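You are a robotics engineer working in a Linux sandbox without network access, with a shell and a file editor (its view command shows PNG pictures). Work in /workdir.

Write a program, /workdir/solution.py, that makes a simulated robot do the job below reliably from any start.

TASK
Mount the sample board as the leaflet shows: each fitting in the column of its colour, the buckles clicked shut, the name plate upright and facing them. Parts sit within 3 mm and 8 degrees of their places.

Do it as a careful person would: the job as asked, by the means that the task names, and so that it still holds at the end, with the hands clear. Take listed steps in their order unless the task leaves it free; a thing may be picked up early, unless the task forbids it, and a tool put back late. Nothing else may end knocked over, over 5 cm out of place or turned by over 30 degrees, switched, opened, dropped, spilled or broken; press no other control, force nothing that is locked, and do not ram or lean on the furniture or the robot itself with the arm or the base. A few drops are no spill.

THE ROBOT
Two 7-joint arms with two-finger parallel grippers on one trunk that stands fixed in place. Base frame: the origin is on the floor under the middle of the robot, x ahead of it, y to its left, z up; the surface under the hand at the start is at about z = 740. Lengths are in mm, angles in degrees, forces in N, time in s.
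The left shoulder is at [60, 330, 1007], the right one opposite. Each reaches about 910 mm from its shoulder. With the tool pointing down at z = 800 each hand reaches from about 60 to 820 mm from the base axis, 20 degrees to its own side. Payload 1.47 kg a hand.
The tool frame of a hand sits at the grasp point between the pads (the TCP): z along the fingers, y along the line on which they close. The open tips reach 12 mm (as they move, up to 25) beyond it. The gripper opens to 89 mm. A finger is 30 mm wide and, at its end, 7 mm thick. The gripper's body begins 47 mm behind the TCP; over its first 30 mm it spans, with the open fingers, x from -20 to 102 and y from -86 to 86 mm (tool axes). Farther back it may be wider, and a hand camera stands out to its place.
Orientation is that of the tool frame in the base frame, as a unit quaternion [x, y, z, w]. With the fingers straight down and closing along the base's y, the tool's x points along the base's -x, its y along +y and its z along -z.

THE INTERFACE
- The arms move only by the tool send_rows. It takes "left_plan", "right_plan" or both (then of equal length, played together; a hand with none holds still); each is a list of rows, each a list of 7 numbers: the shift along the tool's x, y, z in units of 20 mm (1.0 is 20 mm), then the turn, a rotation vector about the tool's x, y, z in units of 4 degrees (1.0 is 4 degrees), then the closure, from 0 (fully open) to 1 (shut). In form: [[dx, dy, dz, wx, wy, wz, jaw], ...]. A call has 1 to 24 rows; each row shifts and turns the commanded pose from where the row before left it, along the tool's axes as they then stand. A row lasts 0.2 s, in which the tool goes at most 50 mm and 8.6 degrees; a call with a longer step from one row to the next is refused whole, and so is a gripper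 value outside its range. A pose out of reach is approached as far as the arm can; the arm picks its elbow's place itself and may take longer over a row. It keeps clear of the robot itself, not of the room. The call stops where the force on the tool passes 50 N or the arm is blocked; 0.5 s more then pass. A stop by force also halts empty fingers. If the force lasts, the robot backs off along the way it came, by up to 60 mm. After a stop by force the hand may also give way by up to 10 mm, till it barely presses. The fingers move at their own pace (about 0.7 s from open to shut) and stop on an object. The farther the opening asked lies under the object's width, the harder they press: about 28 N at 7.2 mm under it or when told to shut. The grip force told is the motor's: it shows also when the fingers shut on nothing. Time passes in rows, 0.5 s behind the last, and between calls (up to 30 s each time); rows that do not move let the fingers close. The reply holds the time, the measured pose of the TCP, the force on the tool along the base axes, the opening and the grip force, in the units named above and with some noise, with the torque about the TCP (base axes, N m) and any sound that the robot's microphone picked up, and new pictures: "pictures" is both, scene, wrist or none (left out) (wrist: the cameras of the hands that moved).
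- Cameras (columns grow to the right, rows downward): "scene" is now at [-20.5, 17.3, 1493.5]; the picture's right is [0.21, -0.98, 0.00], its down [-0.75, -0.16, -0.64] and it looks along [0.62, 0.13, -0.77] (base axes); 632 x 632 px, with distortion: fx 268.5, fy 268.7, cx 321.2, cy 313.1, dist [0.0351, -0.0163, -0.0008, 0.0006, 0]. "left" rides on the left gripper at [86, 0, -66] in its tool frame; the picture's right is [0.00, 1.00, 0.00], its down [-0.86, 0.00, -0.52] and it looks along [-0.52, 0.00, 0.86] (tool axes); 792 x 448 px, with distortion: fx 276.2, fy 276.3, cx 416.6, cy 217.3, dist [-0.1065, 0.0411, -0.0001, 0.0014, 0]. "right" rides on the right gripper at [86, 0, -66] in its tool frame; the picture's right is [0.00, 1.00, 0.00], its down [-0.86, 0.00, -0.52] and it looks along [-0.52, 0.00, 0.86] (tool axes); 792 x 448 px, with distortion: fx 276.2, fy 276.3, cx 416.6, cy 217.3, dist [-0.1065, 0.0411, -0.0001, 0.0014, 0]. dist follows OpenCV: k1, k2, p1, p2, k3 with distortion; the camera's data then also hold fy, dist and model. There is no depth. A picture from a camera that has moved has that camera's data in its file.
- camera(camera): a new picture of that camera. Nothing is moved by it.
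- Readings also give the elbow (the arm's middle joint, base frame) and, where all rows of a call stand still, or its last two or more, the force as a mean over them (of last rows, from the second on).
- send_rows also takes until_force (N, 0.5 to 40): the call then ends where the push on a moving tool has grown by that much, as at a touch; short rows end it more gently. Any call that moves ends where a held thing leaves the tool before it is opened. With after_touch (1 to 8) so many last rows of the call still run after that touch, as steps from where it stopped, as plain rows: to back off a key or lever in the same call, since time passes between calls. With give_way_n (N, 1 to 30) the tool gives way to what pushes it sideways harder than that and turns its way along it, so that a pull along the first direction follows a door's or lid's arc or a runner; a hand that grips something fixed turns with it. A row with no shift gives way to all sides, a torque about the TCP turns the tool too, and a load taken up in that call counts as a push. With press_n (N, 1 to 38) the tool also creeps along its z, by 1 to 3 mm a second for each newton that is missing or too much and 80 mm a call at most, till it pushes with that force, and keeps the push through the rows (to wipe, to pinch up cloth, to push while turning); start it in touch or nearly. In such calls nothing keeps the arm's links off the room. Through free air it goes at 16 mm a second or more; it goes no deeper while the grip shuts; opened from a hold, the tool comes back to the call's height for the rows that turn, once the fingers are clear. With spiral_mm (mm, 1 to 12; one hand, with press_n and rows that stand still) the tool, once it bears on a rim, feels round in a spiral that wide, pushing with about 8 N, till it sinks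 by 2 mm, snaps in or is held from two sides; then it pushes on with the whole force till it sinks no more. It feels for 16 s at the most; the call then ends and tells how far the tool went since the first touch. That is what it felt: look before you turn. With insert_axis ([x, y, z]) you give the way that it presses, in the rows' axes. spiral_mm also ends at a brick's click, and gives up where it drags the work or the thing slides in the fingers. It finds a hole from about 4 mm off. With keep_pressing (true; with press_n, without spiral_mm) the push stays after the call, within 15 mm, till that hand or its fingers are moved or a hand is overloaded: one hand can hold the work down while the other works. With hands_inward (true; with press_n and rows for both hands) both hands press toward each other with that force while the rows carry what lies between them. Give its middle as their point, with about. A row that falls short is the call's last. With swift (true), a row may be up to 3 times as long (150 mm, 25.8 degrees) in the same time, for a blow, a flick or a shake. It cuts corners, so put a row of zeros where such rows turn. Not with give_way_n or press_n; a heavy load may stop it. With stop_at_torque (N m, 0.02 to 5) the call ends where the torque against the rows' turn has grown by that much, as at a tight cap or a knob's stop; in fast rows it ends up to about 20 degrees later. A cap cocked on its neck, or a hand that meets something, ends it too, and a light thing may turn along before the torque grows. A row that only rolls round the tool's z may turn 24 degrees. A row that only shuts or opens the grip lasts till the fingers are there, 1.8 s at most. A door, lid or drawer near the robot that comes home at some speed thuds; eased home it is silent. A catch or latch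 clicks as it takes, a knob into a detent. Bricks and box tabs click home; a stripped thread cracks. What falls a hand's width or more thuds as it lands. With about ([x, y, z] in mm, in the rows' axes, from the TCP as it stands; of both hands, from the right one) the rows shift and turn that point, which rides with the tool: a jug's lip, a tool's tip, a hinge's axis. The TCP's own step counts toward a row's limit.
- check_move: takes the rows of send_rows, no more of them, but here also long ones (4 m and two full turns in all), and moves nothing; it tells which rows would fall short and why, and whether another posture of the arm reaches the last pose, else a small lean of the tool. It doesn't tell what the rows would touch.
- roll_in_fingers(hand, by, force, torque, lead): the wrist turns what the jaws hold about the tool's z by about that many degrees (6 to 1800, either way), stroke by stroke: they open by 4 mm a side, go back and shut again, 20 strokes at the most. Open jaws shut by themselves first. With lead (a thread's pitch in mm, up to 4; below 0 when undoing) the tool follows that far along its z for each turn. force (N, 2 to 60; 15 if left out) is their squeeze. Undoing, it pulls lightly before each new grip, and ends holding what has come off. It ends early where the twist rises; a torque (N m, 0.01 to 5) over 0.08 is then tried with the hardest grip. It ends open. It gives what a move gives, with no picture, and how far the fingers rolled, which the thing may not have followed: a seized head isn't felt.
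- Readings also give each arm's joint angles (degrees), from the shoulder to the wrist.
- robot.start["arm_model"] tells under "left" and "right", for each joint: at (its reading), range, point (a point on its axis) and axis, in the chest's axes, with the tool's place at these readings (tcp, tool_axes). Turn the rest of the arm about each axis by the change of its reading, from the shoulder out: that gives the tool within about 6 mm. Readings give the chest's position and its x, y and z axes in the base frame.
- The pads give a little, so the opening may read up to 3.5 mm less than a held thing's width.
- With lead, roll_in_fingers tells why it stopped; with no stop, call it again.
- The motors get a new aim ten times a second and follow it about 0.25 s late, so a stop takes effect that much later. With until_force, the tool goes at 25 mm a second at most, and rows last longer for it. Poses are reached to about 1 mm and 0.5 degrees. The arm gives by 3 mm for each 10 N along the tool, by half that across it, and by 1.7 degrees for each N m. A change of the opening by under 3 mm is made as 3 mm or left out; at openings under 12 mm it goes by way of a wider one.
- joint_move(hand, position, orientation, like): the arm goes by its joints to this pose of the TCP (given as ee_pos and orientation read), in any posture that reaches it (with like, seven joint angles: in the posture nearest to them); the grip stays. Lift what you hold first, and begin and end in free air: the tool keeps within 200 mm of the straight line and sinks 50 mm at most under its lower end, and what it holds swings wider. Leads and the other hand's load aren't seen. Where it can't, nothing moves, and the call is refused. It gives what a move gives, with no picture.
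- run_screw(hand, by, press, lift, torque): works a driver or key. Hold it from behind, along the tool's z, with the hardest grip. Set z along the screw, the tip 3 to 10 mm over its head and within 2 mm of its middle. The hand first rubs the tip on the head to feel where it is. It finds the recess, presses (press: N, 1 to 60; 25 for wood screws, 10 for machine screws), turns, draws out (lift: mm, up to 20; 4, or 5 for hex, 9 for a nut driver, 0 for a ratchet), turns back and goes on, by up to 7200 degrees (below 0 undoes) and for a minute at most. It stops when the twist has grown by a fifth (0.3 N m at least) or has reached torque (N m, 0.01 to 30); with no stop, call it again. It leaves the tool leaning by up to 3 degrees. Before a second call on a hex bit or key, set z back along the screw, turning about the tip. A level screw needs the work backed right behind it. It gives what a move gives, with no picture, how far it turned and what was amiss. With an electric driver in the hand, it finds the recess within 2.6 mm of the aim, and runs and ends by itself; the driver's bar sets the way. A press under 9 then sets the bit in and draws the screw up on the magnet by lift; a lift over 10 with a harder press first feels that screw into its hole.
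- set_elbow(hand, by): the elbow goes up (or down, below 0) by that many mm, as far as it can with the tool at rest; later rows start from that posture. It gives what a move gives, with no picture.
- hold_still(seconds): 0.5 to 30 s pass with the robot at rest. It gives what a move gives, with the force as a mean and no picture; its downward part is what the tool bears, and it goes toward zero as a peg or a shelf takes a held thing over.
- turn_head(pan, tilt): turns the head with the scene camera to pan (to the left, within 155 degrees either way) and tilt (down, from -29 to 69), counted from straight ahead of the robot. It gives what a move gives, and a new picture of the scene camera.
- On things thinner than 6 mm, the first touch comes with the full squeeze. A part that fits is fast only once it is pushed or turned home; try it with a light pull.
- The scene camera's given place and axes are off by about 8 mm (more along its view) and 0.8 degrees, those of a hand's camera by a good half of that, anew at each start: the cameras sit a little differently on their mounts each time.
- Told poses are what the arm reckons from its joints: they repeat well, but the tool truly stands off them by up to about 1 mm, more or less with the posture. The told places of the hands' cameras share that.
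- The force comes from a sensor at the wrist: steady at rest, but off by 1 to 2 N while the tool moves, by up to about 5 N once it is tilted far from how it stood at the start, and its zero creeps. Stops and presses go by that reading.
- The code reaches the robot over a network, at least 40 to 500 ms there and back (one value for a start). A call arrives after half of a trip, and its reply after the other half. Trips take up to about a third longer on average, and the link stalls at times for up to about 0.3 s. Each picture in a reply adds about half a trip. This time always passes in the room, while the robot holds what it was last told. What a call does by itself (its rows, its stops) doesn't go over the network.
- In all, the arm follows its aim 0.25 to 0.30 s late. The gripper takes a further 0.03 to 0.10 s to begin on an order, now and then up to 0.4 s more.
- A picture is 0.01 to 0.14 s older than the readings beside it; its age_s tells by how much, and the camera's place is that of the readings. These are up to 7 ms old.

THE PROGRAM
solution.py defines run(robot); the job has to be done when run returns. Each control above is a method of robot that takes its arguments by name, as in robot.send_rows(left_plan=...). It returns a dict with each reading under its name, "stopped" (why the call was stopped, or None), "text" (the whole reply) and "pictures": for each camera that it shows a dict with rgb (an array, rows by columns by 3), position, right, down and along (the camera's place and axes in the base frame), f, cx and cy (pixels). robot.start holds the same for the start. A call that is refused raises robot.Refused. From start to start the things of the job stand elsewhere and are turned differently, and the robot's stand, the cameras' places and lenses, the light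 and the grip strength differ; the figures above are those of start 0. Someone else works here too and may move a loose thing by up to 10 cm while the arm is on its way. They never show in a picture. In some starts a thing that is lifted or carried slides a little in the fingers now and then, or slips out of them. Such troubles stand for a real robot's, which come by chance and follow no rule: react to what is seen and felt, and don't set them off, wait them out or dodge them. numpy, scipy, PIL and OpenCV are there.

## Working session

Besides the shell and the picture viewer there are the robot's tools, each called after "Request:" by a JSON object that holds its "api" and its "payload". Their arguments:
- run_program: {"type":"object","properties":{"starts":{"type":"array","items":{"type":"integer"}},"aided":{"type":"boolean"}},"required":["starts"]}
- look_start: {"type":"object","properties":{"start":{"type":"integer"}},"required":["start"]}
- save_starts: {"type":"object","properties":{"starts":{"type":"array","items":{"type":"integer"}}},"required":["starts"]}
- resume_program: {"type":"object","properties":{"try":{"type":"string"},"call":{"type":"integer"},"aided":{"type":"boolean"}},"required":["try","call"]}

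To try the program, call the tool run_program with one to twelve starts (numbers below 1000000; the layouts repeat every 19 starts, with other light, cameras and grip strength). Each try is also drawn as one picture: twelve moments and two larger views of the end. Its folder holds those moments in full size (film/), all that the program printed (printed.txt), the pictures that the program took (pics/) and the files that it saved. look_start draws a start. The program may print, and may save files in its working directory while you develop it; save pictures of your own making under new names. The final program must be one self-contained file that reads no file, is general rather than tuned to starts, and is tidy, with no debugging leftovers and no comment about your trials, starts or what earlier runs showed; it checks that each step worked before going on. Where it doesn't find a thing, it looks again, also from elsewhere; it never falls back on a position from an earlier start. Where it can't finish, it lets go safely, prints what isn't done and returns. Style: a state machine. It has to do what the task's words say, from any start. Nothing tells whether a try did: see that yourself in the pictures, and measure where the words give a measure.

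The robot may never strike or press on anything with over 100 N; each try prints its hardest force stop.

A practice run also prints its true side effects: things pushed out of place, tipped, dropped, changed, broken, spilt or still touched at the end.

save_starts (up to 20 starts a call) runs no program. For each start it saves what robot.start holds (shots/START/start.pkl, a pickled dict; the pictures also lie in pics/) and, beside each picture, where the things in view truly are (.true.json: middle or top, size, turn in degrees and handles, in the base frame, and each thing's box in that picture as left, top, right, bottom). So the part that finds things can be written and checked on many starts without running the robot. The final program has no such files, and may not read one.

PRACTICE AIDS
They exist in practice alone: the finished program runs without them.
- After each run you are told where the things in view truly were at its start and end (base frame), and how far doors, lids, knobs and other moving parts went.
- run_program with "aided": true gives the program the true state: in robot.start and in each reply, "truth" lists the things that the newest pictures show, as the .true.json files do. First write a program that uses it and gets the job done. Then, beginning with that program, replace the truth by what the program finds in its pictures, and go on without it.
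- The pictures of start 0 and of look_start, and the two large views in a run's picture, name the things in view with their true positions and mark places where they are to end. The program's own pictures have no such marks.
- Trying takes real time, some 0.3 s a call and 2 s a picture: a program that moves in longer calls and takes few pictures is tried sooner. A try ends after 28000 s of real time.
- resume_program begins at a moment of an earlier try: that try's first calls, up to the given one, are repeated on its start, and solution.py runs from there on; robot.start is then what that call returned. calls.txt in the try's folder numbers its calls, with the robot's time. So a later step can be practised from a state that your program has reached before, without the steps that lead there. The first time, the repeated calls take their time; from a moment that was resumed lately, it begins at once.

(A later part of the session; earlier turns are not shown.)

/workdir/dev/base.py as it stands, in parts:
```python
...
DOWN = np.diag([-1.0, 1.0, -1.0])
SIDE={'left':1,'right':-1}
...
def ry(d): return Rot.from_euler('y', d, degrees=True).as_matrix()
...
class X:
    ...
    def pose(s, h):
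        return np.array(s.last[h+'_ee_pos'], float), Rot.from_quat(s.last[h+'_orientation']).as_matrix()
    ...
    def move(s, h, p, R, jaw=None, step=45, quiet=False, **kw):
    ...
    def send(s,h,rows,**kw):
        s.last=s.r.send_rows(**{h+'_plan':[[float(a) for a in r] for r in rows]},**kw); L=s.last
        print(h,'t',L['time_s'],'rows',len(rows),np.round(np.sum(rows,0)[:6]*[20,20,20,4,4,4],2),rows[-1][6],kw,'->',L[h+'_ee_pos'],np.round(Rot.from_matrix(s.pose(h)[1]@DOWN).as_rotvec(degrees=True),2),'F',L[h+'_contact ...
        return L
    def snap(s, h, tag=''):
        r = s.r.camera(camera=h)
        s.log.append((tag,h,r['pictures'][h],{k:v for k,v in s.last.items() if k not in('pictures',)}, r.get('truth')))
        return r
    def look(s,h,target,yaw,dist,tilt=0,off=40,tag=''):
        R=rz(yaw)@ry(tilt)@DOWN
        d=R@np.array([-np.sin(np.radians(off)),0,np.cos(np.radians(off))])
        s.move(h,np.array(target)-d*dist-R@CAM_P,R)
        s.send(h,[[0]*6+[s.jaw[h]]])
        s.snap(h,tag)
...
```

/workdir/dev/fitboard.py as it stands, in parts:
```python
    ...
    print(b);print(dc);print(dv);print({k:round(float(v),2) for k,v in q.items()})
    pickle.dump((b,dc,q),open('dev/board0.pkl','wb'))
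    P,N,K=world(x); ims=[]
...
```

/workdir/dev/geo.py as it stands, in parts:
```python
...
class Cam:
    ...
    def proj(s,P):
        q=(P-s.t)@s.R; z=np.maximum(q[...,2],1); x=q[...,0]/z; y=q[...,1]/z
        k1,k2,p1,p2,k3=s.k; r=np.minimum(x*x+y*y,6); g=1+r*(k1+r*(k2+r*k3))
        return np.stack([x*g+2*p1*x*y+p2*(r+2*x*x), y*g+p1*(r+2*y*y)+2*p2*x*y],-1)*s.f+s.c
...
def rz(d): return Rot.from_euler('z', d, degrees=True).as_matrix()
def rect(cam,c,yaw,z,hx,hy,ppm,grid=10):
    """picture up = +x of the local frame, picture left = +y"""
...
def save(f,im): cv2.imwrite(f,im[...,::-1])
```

View /workdir/v/a.png

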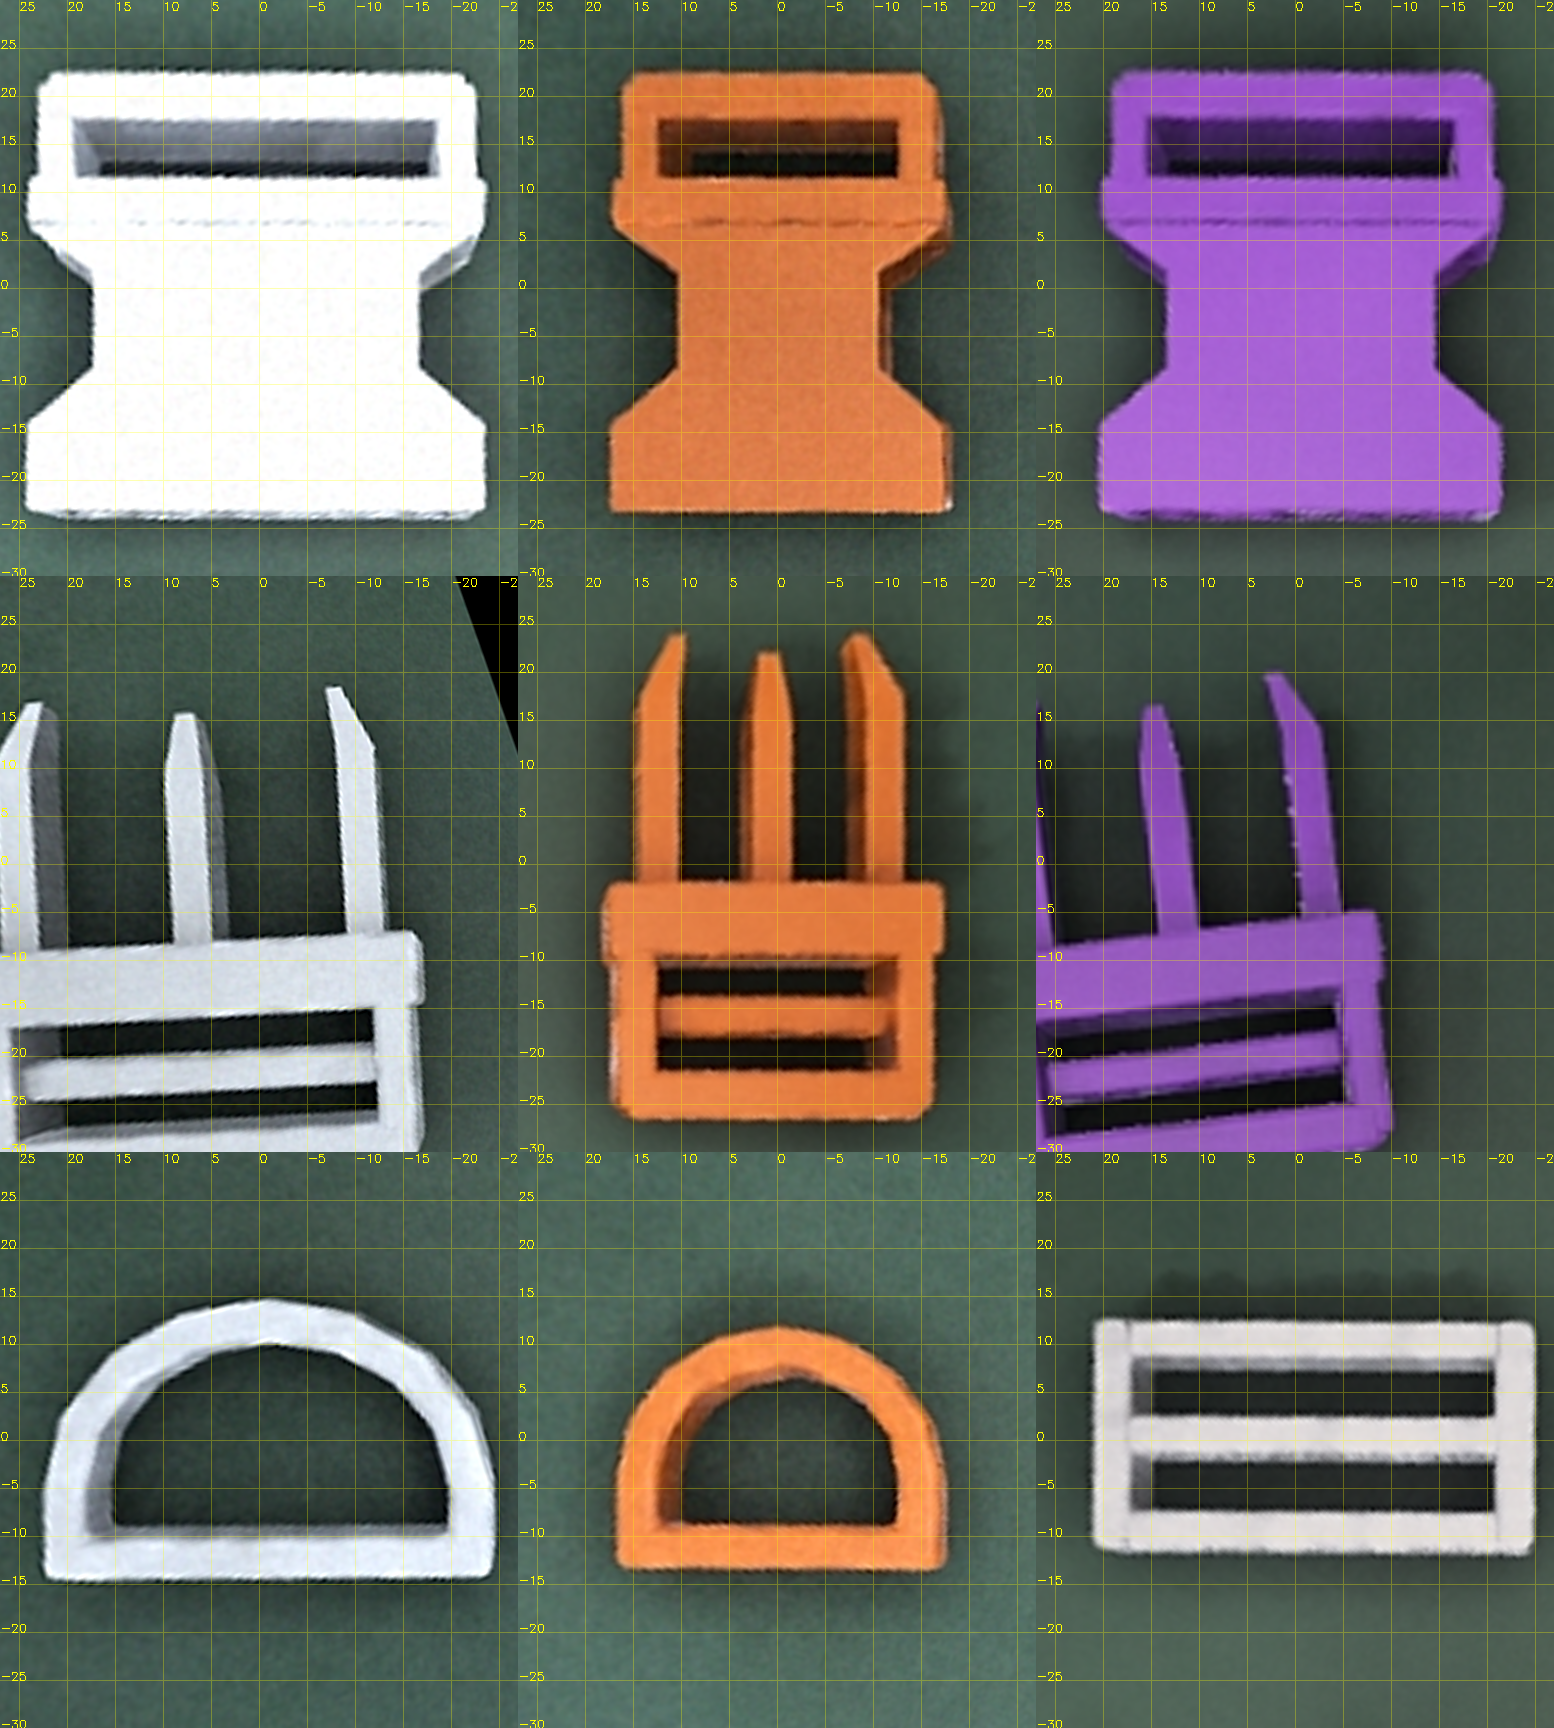

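```bash
cd /workdir; cat > /tmp/a.py <<'E'
import sys; sys.path.insert(0,'dev')
from geo import *
b,dc,q=pickle.load(open('dev/board0.pkl','rb'))
L=pickle.load(open('runs/004_start0/log.pkl','rb'))
def side(i,c,hw,z0,z1,ppm,normal=None):
    cam=Cam(L[i][2],dc[0 if L[i][1]=='left' else 1])
    d=np.array(c)-cam.t[:2] if normal is None else np.array([np.cos(np.radians(normal)),np.sin(np.radians(normal))]); d/=np.linalg.norm(d); u=np.array([d[1],-d[0],0])
    s=(np.arange(int(2*hw*ppm))+.5)/ppm-hw; z=z1-(np.arange(int((z1-z0)*ppm))+.5)/ppm
    S,Z=np.meshgrid(s,z); P=S[...,None]*u+[c[0],c[1],740]+Z[...,None]*np.array([0,0,1])
    uv=cam.proj(P).astype(np.float32); im=cv2.remap(cam.rgb,uv[...,0],uv[...,1],cv2.INTER_CUBIC)
    im=(255*(im/255.)**.7).astype(np.uint8); ov=im.copy()
    for a in range(-50,50,5):
        cv2.line(ov,(int((a+hw)*ppm),0),(int((a+hw)*ppm),999),(255,255,0)); cv2.line(ov,(0,int((z1-a)*ppm)),(999,int((z1-a)*ppm)),(255,255,0)); cv2.putText(ov,str(a),(0,int((z1-a)*ppm)),0,.5,(255,255,255),2)
    print(i,np.degrees(np.arctan2(cam.t[2]-750,np.linalg.norm(np.array(c)-cam.t[:2]))))
    return cv2.addWeighted(im,.75,ov,.25,0)
row1=np.hstack([side(32,(548,-183),16,-10,38,10),side(27,(548,-183),16,-10,38,10),side(19,(596,271),16,-10,38,10),side(35,(534,-317),16,-10,38,10),side(34,(534,-317),16,-10,38,10)])
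c=np.array([528,351])-23*np.array([np.cos(np.radians(9)),np.sin(np.radians(9))])
row2=np.hstack([side(8,c,28,-8,22,14.2857,9),side(1,(478,263-14),28,-8,22,14.2857,90)])
save('v/a.png',np.vstack([row1,row2[:,:1600] if row2.shape[1]>=1600 else np.pad(row2,((0,0),(0,1600-row2.shape[1]),(0,0)))]))
E
python3 /tmp/a.py
```

```text
32 47.482971055263995
27 47.799446430058836
19 45.1476420209481
35 39.44569622417596
34 46.33005543201384
8 43.78696546002652
1 48.14620222288905
```

View /workdir/v/a.png

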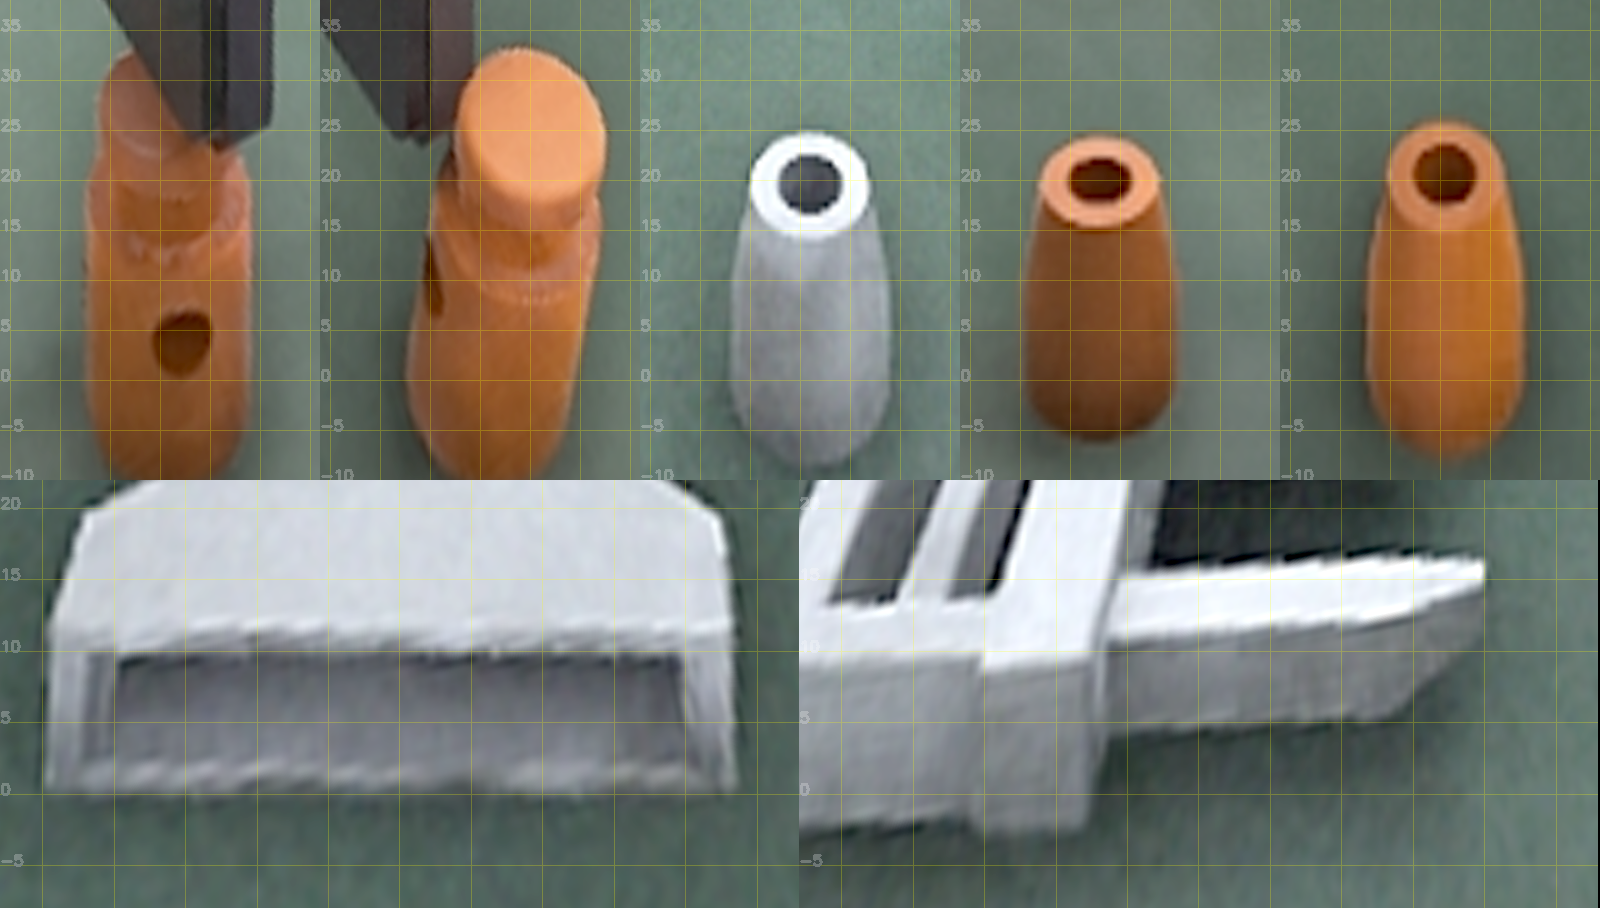

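```bash
cd /workdir; cat > /tmp/a.py <<'E'
import sys; sys.path.insert(0,'dev')
from geo import *
import json
S={'left':np.array([60,330]),'right':np.array([60,-330])}
ims=[]
for s in range(19):
    d=pickle.load(open(f'shots/{s}/start.pkl','rb'))
    T={}
    for c in ['left','right','scene']:
        for t in json.load(open(f'shots/{s}/pics/000_{c}.true.json'))['things']: T[t['name']]=t
    cam=Cam(d['pictures']['left'])
    im=rect(cam,(570,0),0,756,300,400,1,0).astype(np.float32)
    f=cv2.GaussianBlur(im[...,0]-im[...,2],(0,0),1.5)
    best=(-1,)
    for a in np.arange(-6,6.1,1):
        t=np.zeros((320,340),np.float32); P=np.array([[128,146],[128,-146],[-128,-146],[-128,146]])@rz(a)[:2,:2].T
        cv2.polylines(t,[np.round(np.c_[170-P[:,1],160-P[:,0]]).astype(np.int32)],True,1,5)
        r=cv2.matchTemplate(f,cv2.GaussianBlur(t,(0,0),2),cv2.TM_CCOEFF_NORMED); _,v,_,l=cv2.minMaxLoc(r)
        if v>best[0]: best=(v,a,570+300-l[1]-160,400-l[0]-170)
    b=np.array(best[2:]); slot=b+[120.5,0]
    far=[(n,t['centre'][:2],int(min(np.linalg.norm(np.array(t['centre'][:2])-v) for v in S.values()))) for n,t in T.items()]
    near=min(f[2] for f in far)
    print(s,np.round(best,2),'slot r',[int(np.linalg.norm(slot-v)) for v in S.values()],'near',near,[f for f in far if f[2]>695])
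    if s in (0,2,4,6,10,13,15,18): 
        ims.append(rect(Cam(d['pictures']['scene']),(650,0),0,740,500,900,0.44,100))
save('v/a.png',np.vstack([np.hstack(ims[i:i+2]) for i in (0,2,4)]))
E
python3 /tmp/a.py
```

```text
0 [  0.64   0.   588.    73.  ] slot r [697, 763] near 366 [('white barrel lock', [762.0, -338.0], 702)]
1 [  0.62   0.   531.   -77.  ] slot r [717, 643] near 309 []
2 [5.60e-01 0.00e+00 5.95e+02 7.20e+01] slot r [704, 768] near 384 [('purple buckle housing', [729.0, -136.0], 696), ('white strap ring', [820.0, 429.0], 766)]
3 [  0.65   0.   543.    26.  ] slot r [675, 700] near 340 [('orange cord end', [788.0, -341.0], 728)]
4 [  0.64   0.   534.   -84.  ] slot r [724, 643] near 316 []
5 [  0.65   0.   485.   -81.  ] slot r [683, 599] near 242 []
6 [  0.64   0.   446.   125.  ] slot r [546, 680] near 254 []
7 [  0.68   0.   534.   120.  ] slot r [630, 745] near 304 []
8 [  0.44  -4.   434.    65.  ] slot r [561, 632] near 218 []
9 [  0.71   0.   489.    19.  ] slot r [631, 650] near 248 []
10 [  0.74   0.   545.    23.  ] slot r [678, 700] near 320 [('orange cord end', [721.0, -25.0], 727), ('name plate', [816.0, -277.0], 757)]
11 [  0.67   0.   489.   123.  ] slot r [587, 712] near 277 []
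12 [  0.69   0.   435.    70.  ] slot r [559, 636] near 250 []
13 [  0.72   0.   588.   -80.  ] slot r [767, 695] near 413 [('purple strap slider', [788.0, 168.0], 745), ('name plate', [723.0, -593.0], 713)]
14 [ 4.10e-01 -1.00e+00  4.86e+02  6.70e+01] slot r [606, 675] near 266 []
15 [  0.66   0.   582.   -29.  ] slot r [735, 709] near 377 [('white strap ring', [814.0, 416.0], 758), ('white cord end', [769.0, 130.0], 736), ('name plate', [832.0, -318.0], 772)]
16 [  0.48  -1.   434.    18.  ] slot r [584, 604] near 235 []
17 [  0.63  -1.   535.    70.  ] slot r [649, 717] near 320 [('purple strap ring', [767.0, 444.0], 716)]
18 [ 5.2e-01 -1.0e+00  5.4e+02  6.9e+01] slot r [654, 720] near 337 [('purple barrel lock', [786.0, -214.0], 735), ('white barrel lock', [719.0, 37.0], 721)]
```

View /workdir/v/a.png

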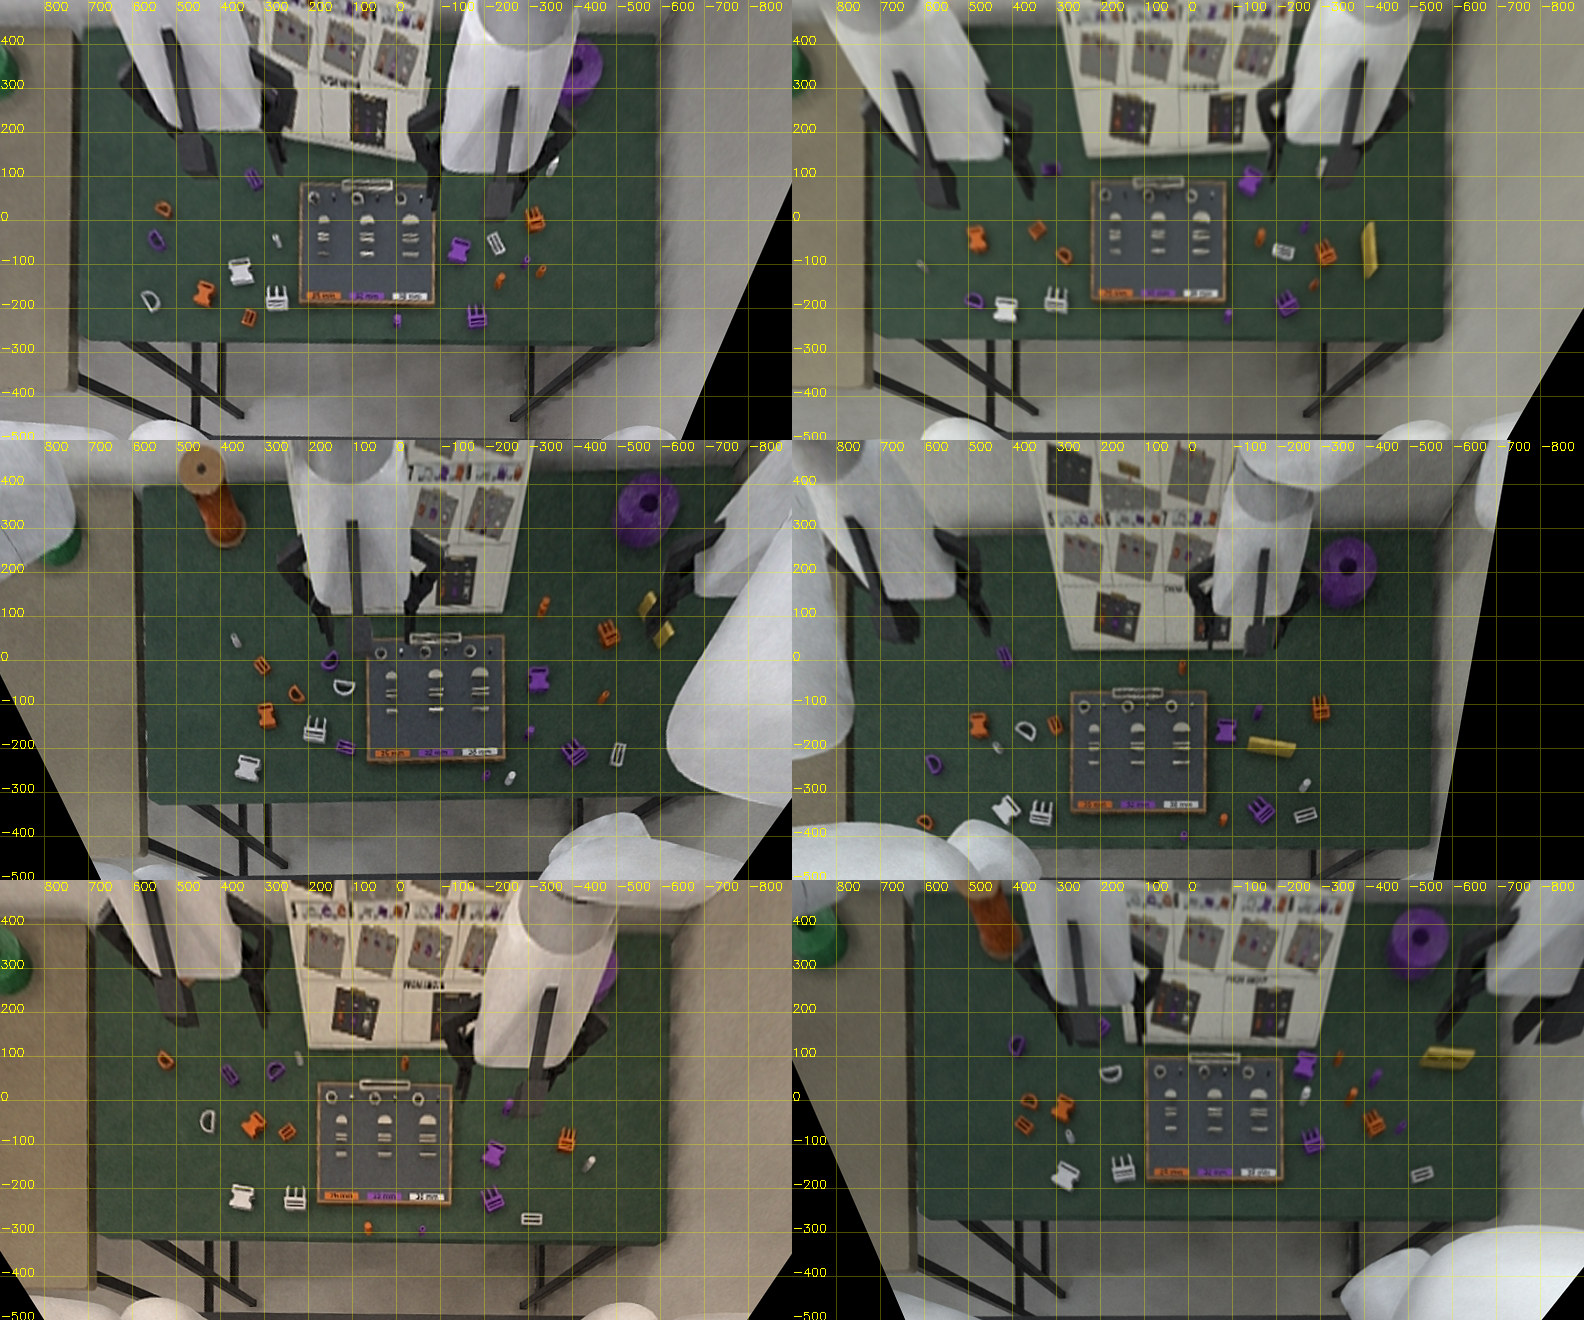

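```bash
cd /workdir; cat dev/base.py > solution.py; cat >> solution.py <<'E'
from scipy.optimize import least_squares
def fk(m,q):
    R=np.eye(3); t=np.zeros(3)
    for p,a,d in zip(m['point'],m['axis'],np.radians(np.array(q)-m['at'])):
        Q=Rot.from_rotvec(np.array(a)/np.linalg.norm(a)*d).as_matrix(); t=t+R@(np.array(p)-Q@p); R=R@Q
    return R@m['tcp']+t+[0,0,1007], R@np.array(m['tool_axes']).T
def ik(m,p,R,seed):
    def res(q):
        a,B=fk(m,q); return np.r_[a-p,Rot.from_matrix(B@R.T).as_rotvec(degrees=True)*5,(q[2]-seed[2])*.5]
    return least_squares(res,seed).x
def run(robot):
    x = X(robot); M=robot.start['arm_model']; rng=np.random.default_rng(0)
    h='left'
    cp,cR=x.pose(h)
    def goto(poses,**kw):
        nonlocal cp,cR
        rows=[]
        for p,R in poses:
            rows.append([float(a) for a in np.r_[cR.T@(p-cp)/20,Rot.from_matrix(cR.T@R).as_rotvec(degrees=True)/4,0]]); cp,cR=p,R
        x.last=robot.send_rows(left_plan=rows,**kw); q,Q=x.pose(h)
        return np.r_[q-cp,Rot.from_matrix(Q@cR.T).as_rotvec(degrees=True)]
    np.set_printoptions(precision=2,suppress=True,linewidth=200)
    x.last=robot.set_elbow(hand=h,by=100); print('elbow',x.last['left_elbow'],x.last['left_joint angles'],x.last['time_s'],x.last['text'][:200])
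    cp,cR=x.pose(h); p0=cp.copy(); B=rz(30)@DOWN
    goto([(p0+(np.array([620,330,830])-p0)*i/10,rz(3*i)@DOWN) for i in range(1,11)]); print(x.last['left_joint angles'])
    for mode in range(3):
        E=[];D=[]
        for k in range(8):
            p=np.array([620,330,830])+rng.uniform(-2,2,3); R=rz(rng.uniform(-1,1))@B
            if mode==0: e=goto([(p,R)])
            if mode==1: e=goto([(p+[3,3,3],R),(p,R)])
            if mode==2: e=goto([(p+[4,4,4],Rot.from_rotvec([1.5,1.5,1.5],degrees=True).as_matrix()@R),(p,R)])
            E.append(e)
            if k%2: D.append(goto([(p-[0,0,2*i],R) for i in range(1,6)],until_force=5)-e)
        print(mode,'mean',np.mean(E,0),'sd',np.std(E,0)); print(np.array(E)); print('descent',np.array(D))
    for h,p in (('left',[560,300,900]),('right',[520,-250,900])):
        R=rz(30*SIDE[h])@DOWN; q=ik(M[h],p,R,[0,20,15,100,0,70,-140]); t=x.last['time_s']
        x.last=robot.joint_move(hand=h,position=p,orientation=[float(a) for a in Rot.from_matrix(R).as_quat()],like=[float(a) for a in q])
        print(h,q,x.last[h+'_joint angles'],x.last['time_s']-t,x.last[h+'_ee_pos'])
    h='left'
    for r in (260,230,200,170):
      for w in (20,120,200,290):
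        rows=x.rows(h,np.array([60+r,330,770.]),rz(w)@DOWN,0,step=100,turn=20)
        print(r,w,robot.check_move(left_plan=rows)['text'][:330])
    x.move('left',[480,120,900],rz(0)@DOWN)
    x.look('right',[480,120,960],80-360,270,-59+0,31,'g') if False else None
    R=rz(70)@ry(-59)@DOWN
    x.last=robot.joint_move(hand='right',position=[420,-120,990],orientation=[float(a) for a in Rot.from_matrix(R).as_quat()])
    print(x.last['right_joint angles'])
    for yaw,jaw in ((70,0),(70,.4),(70,.7),(70,.9),(160,.7)):
        x.move('left',[490,110,900],rz(yaw)@DOWN,jaw=jaw); x.send('left',[[0]*6+[jaw]]); x.snap('right','grip')
    x.save()
E
```

```text
(no output)
```

Request:
{"api": "run_program", "payload": {"starts": [0]}}

```text
start 0: the program ran to its end; ended at 80 s after 73 calls; force stops 0; side effects: none; picture: runs/005_start0/film.png
truly, at the start (base frame, mm): orange buckle housing middle [477.0, 431.0, 746.0], turned -107.0 degrees; orange strap slider middle [426.0, 332.0, 744.0], turned 161.0 degrees; orange strap ring middle [668.0, 524.0, 744.0], turned -119.0 degrees; orange barrel lock middle [507.0, -223.0, 755.0], turned -119.0 degrees; orange cord end middle [534.0, -317.0, 749.0], turned -10.0 degrees; purple buckle housing middle [579.0, -135.0, 746.0], turned -106.0 degrees; purple strap slider middle [737.0, 325.0, 744.0], turned 31.0 degrees; purple strap ring middle [595.0, 542.0, 744.0], turned 32.0 degrees; purple barrel lock middle [416.0, 3.0, 755.0], turned -158.0 degrees; purple cord end middle [553.0, -282.0, 749.0], turned 176.0 degrees; white buckle housing middle [528.0, 351.0, 746.0], turned -81.0 degrees; white strap slider middle [597.0, -217.0, 744.0], turned -152.0 degrees; white strap ring middle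 [463.0, 551.0, 744.0], turned -149.0 degrees; white barrel lock middle [762.0, -338.0, 755.0], turned 156.0 degrees; white cord end middle [596.0, 271.0, 749.0], turned -1.0 degrees; name plate middle [736.0, -223.0, 756.0], turned 167.0 degrees
truly, at the end (base frame, mm): orange buckle housing middle [477.0, 431.0, 746.0], turned -107.0 degrees; orange strap slider middle [426.0, 332.0, 744.0], turned 161.0 degrees; orange strap ring middle [668.0, 524.0, 744.0], turned -119.0 degrees; orange barrel lock middle [507.0, -223.0, 755.0], turned -119.0 degrees; orange cord end middle [534.0, -317.0, 749.0], turned -10.0 degrees; purple buckle housing middle [579.0, -135.0, 746.0], turned -106.0 degrees; purple strap slider middle [737.0, 325.0, 744.0], turned 31.0 degrees; purple strap ring middle [595.0, 542.0, 744.0], turned 32.0 degrees; purple barrel lock middle [416.0, 3.0, 755.0], turned -158.0 degrees; purple cord end middle [553.0, -282.0, 749.0], turned 176.0 degrees; white buckle housing middle [528.0, 351.0, 746.0], turned -81.0 degrees; white strap slider middle [597.0, -217.0, 744.0], turned -152.0 degrees; white strap ring middle [463.0, 551.0, 744.0], turned -149.0 degrees; white barrel lock middle [762.0, -338.0, 755.0], turned 156.0 degrees; white cord end middle [596.0, 271.0, 749.0], turned -1.0 degrees; name plate middle [736.0, -223.0, 756.0], turned 167.0 degrees

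230 290 every row is in reach
200 20 every row is in reach
200 120 every row is in reach
200 200 every row is in reach
200 290 every row is in reach
170 20 left hand would fall short: row 4 (row 4: the arm would meet the robot's body; short by 38.0 mm and 1.0 degrees; no clear posture reaches the last pose from here; it does with the tool turned by [-14.0, 6.0, 0.0] degrees about the base axes)
170 120 left hand would fall short: row 5 (row 5: the arm would meet the robot's body; short by 37.0 mm and 9.0 degrees; another posture of the arm reaches the last pose)
170 200 left hand would fall short: row 9 (row 9: the arm would meet the robot's body; short by 26.0 mm and 12.0 degrees; another posture of the arm reaches the last pose)
170 290 left hand would fall short: row 14 (row 14: the arm would meet the robot's body; short by 25.0 mm and 18.0 degrees; another posture of the arm reaches the last pose)
left t 59.0 goal [480. 120. 900.] err [-0.2  0.2 -0.8] [ 0.2 -0.2  0.3] stop None F [-0.1, -0.4, 0.3] w 88.8 J [1.3, 5.0, 25.8, 123.4, -3.1, 52.2, -150.8]
[13.9, -26.8, -1.2, 154.5, 79.8, 46.4, 65.7]
left t 66.4 goal [490. 110. 900.] err [-0.2 -0.7  0.6] [-0.4  0.2 -0.1] stop None F [0.0, -0.1, 0.2] w 88.8 J [5.7, 7.3, 21.9, 120.2, -3.0, 53.0, -80.8]
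left t 67.3 rows 1 [0 0 0 0 0 0] 0 {} -> [489.8, 109.5, 900.7] [-0.24  0.37 69.8 ] F [0.0, -0.1, 0.2] w 88.8 0.1 None
left t 69.0 goal [490. 110. 900.] err [-0.1  0.3 -0.3] [ 0.2  0.1 -0.2] stop None F [0.1, -0.1, 0.1] w 52.8 J [5.8, 7.5, 21.9, 120.1, -3.5, 53.3, -80.6]
left t 70.0 rows 1 [0. 0. 0. 0. 0. 0.] 0.4 {} -> [489.9, 110.3, 899.7] [ 0.24  0.   69.64] F [0.1, -0.1, 0.2] w 52.8 0.1 None
left t 71.7 goal [490. 110. 900.] err [-0.2  0.3 -0.3] [ 0.2 -0.3  0.2] stop None F [0.1, -0.1, 0.1] w 26.7 J [5.9, 7.2, 21.9, 120.5, -3.8, 52.7, -79.8]
left t 72.6 rows 1 [0. 0. 0. 0. 0. 0.] 0.7 {} -> [489.8, 110.2, 899.7] [ 0.   -0.37 70.21] F [0.2, -0.3, 0.1] w 26.7 0.0 None
left t 74.4 goal [490. 110. 900.] err [ 0.  -0.6  0.7] [0.2 0.1 0.2] stop None F [0.2, -0.1, 0.1] w 7.9 J [5.9, 7.5, 21.9, 119.8, -3.5, 53.5, -80.0]
left t 75.3 rows 1 [0. 0. 0. 0. 0. 0.] 0.9 {} -> [490.0, 109.4, 900.8] [ 0.24  0.   70.21] F [0.3, -0.2, 0.1] w 7.9 0.1 None
left t 78.7 goal [490. 110. 900.] err [ 0.  -0.4 -1.1] [-0.4 -0.2 -0.3] stop None F [0.2, -0.1, 0.1] w 26.7 J [11.3, 7.0, 16.1, 120.6, -2.2, 52.3, 8.4]
left t 79.6 rows 1 [0. 0. 0. 0. 0. 0.] 0.7 {} -> [490.1, 109.8, 899.0] [ -0.32   0.49 159.85] F [0.2, -0.1, 0.3] w 26.7 0.1 None
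```

```bash
cd /workdir; cut -c1-200 runs/005_start0/printed.txt | grep -v "^left_\|^right_" | head -62; cat > /tmp/a.py <<'E'
import sys; sys.path.insert(0,'dev')
from geo import *
b,dc,q=pickle.load(open('dev/board0.pkl','rb'))
L=pickle.load(open('runs/005_start0/log.pkl','rb'))
ims=[]
for l in L:
    cam=Cam(l[2],dc[1]); p=np.array(l[3]['left_ee_pos']); R=Rot.from_quat(l[3]['left_orientation']).as_matrix()
    u=R[:,1] if len(ims)<4 else R[:,0]; ppm=2.2
    S,Z=np.meshgrid((np.arange(520)+.5)/ppm-118,(np.arange(520)+.5)/ppm-200)
    uv=cam.proj(p+S[...,None]*u+Z[...,None]*R[:,2]).astype(np.float32); im=cv2.remap(cam.rgb,uv[...,0],uv[...,1],cv2.INTER_CUBIC)
    im=(255*(im/255.)**.6).astype(np.uint8); ov=im.copy()
    for a in range(-200,140,20):
        cv2.line(ov,(int((a+118)*ppm),0),(int((a+118)*ppm),999),(255,255,0)); cv2.line(ov,(0,int((a+200)*ppm)),(999,int((a+200)*ppm)),(255,255,0))
    im=cv2.addWeighted(im,.7,ov,.3,0)
    for a in range(-200,140,20): cv2.putText(im,str(a),(0,int((a+200)*ppm)),0,.4,(255,0,0),1); cv2.putText(im,str(a),(int((a+118)*ppm),515),0,.4,(255,0,0),1)
    ims.append(im)
ims.append(ims[0]*0)
save('v/a.png',np.vstack([np.hstack(ims[:3]),np.hstack(ims[3:])]))
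E
python3 /tmp/a.py
```

```text
elbow [43.9, 408.1, 1293.9] [58.7, -23.5, -30.9, 116.1, -11.9, 84.5, -148.9] 1.1 time_s: 1.1
[34.1, 32.6, -39.3, 104.3, 25.7, 52.2, -166.9]
0 mean [-0.26  0.04  0.6  -0.04  0.05  0.02] sd [0.23 0.4  0.38 0.04 0.06 0.13]
[[-0.15 -0.08  0.84  0.    0.    0.15]
 [-0.15 -0.65  0.97 -0.11 -0.03  0.03]
 [-0.57 -0.24  0.54 -0.03  0.11  0.18]
 [-0.43  0.27  0.48 -0.03  0.11 -0.17]
 [-0.45 -0.07  0.2  -0.03  0.11 -0.19]
 [ 0.09 -0.1   0.02 -0.03  0.11 -0.03]
 [ 0.04  0.67  0.51  0.    0.    0.14]
 [-0.44  0.5   1.25 -0.11 -0.03  0.02]]
descent [[ 0.    0.9  -0.9   0.08  0.14  0.  ]
 [-0.1  -0.4  -0.2   0.    0.    0.  ]
 [ 0.    0.    0.8   0.    0.    0.  ]
 [ 0.   -0.4  -0.8   0.11  0.03 -0.14]]
1 mean [-0.24  0.3   0.41 -0.1  -0.07  0.03] sd [0.08 0.33 0.2  0.01 0.05 0.09]
[[-0.34  0.31  0.2  -0.08 -0.14  0.04]
 [-0.04  0.14  0.76 -0.11 -0.03 -0.06]
 [-0.29  0.11  0.22 -0.11 -0.03 -0.02]
 [-0.27  0.44  0.29 -0.11 -0.03  0.02]
 [-0.24  0.97  0.65 -0.08 -0.14  0.18]
 [-0.21  0.37  0.46 -0.11 -0.03 -0.12]
 [-0.3   0.31  0.48 -0.08 -0.14  0.08]
 [-0.22 -0.29  0.24 -0.11 -0.03  0.11]]
descent [[-0.3  -0.4  -0.3   0.    0.    0.  ]
 [ 0.1   0.    0.1   0.    0.    0.  ]
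 [ 0.1   0.   -0.5   0.11  0.03 -0.  ]
 [ 0.    0.1  -0.1   0.11  0.03  0.  ]]
2 mean [-0.49 -0.    0.54  0.15  0.01  0.02] sd [0.21 0.25 0.27 0.11 0.14 0.09]
[[-0.39  0.11  0.8   0.11  0.03  0.22]
 [-0.66 -0.12  0.48  0.    0.   -0.  ]
 [-0.16  0.28  0.8   0.22  0.06 -0.05]
 [-0.28 -0.48  0.1   0.14 -0.08 -0.01]
 [-0.33  0.01  0.18  0.2  -0.3   0.03]
 [-0.76  0.36  0.56 -0.03  0.11  0.1 ]
 [-0.56 -0.12  0.49  0.3   0.2  -0.08]
 [-0.76 -0.05  0.88  0.22  0.06 -0.06]]
descent [[-0.2   0.7  -0.3   0.    0.    0.11]
 [-0.3   0.8   0.2  -0.03  0.11 -0.  ]
 [ 0.4  -0.7  -0.3  -0.14  0.08 -0.  ]
 [-0.2  -0.4  -0.5   0.    0.    0.  ]]
left [ -10.89   10.36   15.    116.15   -3.3    53.89 -144.18] [-10.2, 10.2, 14.2, 116.3, -3.1, 53.8, -144.5] 2.0 [560.0, 299.9, 900.1]
right [  -4.91    4.15   15.    123.82   -1.36   52.19 -139.12] [-4.5, 4.1, 14.5, 124.0, -1.2, 51.9, -139.5] 2.0 [520.2, -250.3, 899.8]
260 20 every row is in reach
260 120 every row is in reach
260 200 every row is in reach
260 290 every row is in reach
230 20 every row is in reach
230 120 every row is in reach
230 200 every row is in reach
230 290 every row is in reach
200 20 every row is in reach
200 120 every row is in reach
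200 200 every row is in reach
200 290 every row is in reach
170 20 left hand would fall short: row 4 (row 4: the arm would meet the robot's body; short by 38.0 mm and 1.0 degrees; no clear posture reaches the last pose from here; it does with the tool turned b
170 120 left hand would fall short: row 5 (row 5: the arm would meet the robot's body; short by 37.0 mm and 9.0 degrees; another posture of the arm reaches the last pose)
170 200 left hand would fall short: row 9 (row 9: the arm would meet the robot's body; short by 26.0 mm and 12.0 degrees; another posture of the arm reaches the last pose)
170 290 left hand would fall short: row 14 (row 14: the arm would meet the robot's body; short by 25.0 mm and 18.0 degrees; another posture of the arm reaches the last pose)
left t 59.0 goal [480. 120. 900.] err [-0.2  0.2 -0.8] [ 0.2 -0.2  0.3] stop None F [-0.1, -0.4, 0.3] w 88.8 J [1.3, 5.0, 25.8, 123.4, -3.1, 52.2, -150.8]
[13.9, -26.8, -1.2, 154.5, 79.8, 46.4, 65.7]
left t 66.4 goal [490. 110. 900.] err [-0.2 -0.7  0.6] [-0.4  0.2 -0.1] stop None F [0.0, -0.1, 0.2] w 88.8 J [5.7, 7.3, 21.9, 120.2, -3.0, 53.0, -80.8]
```

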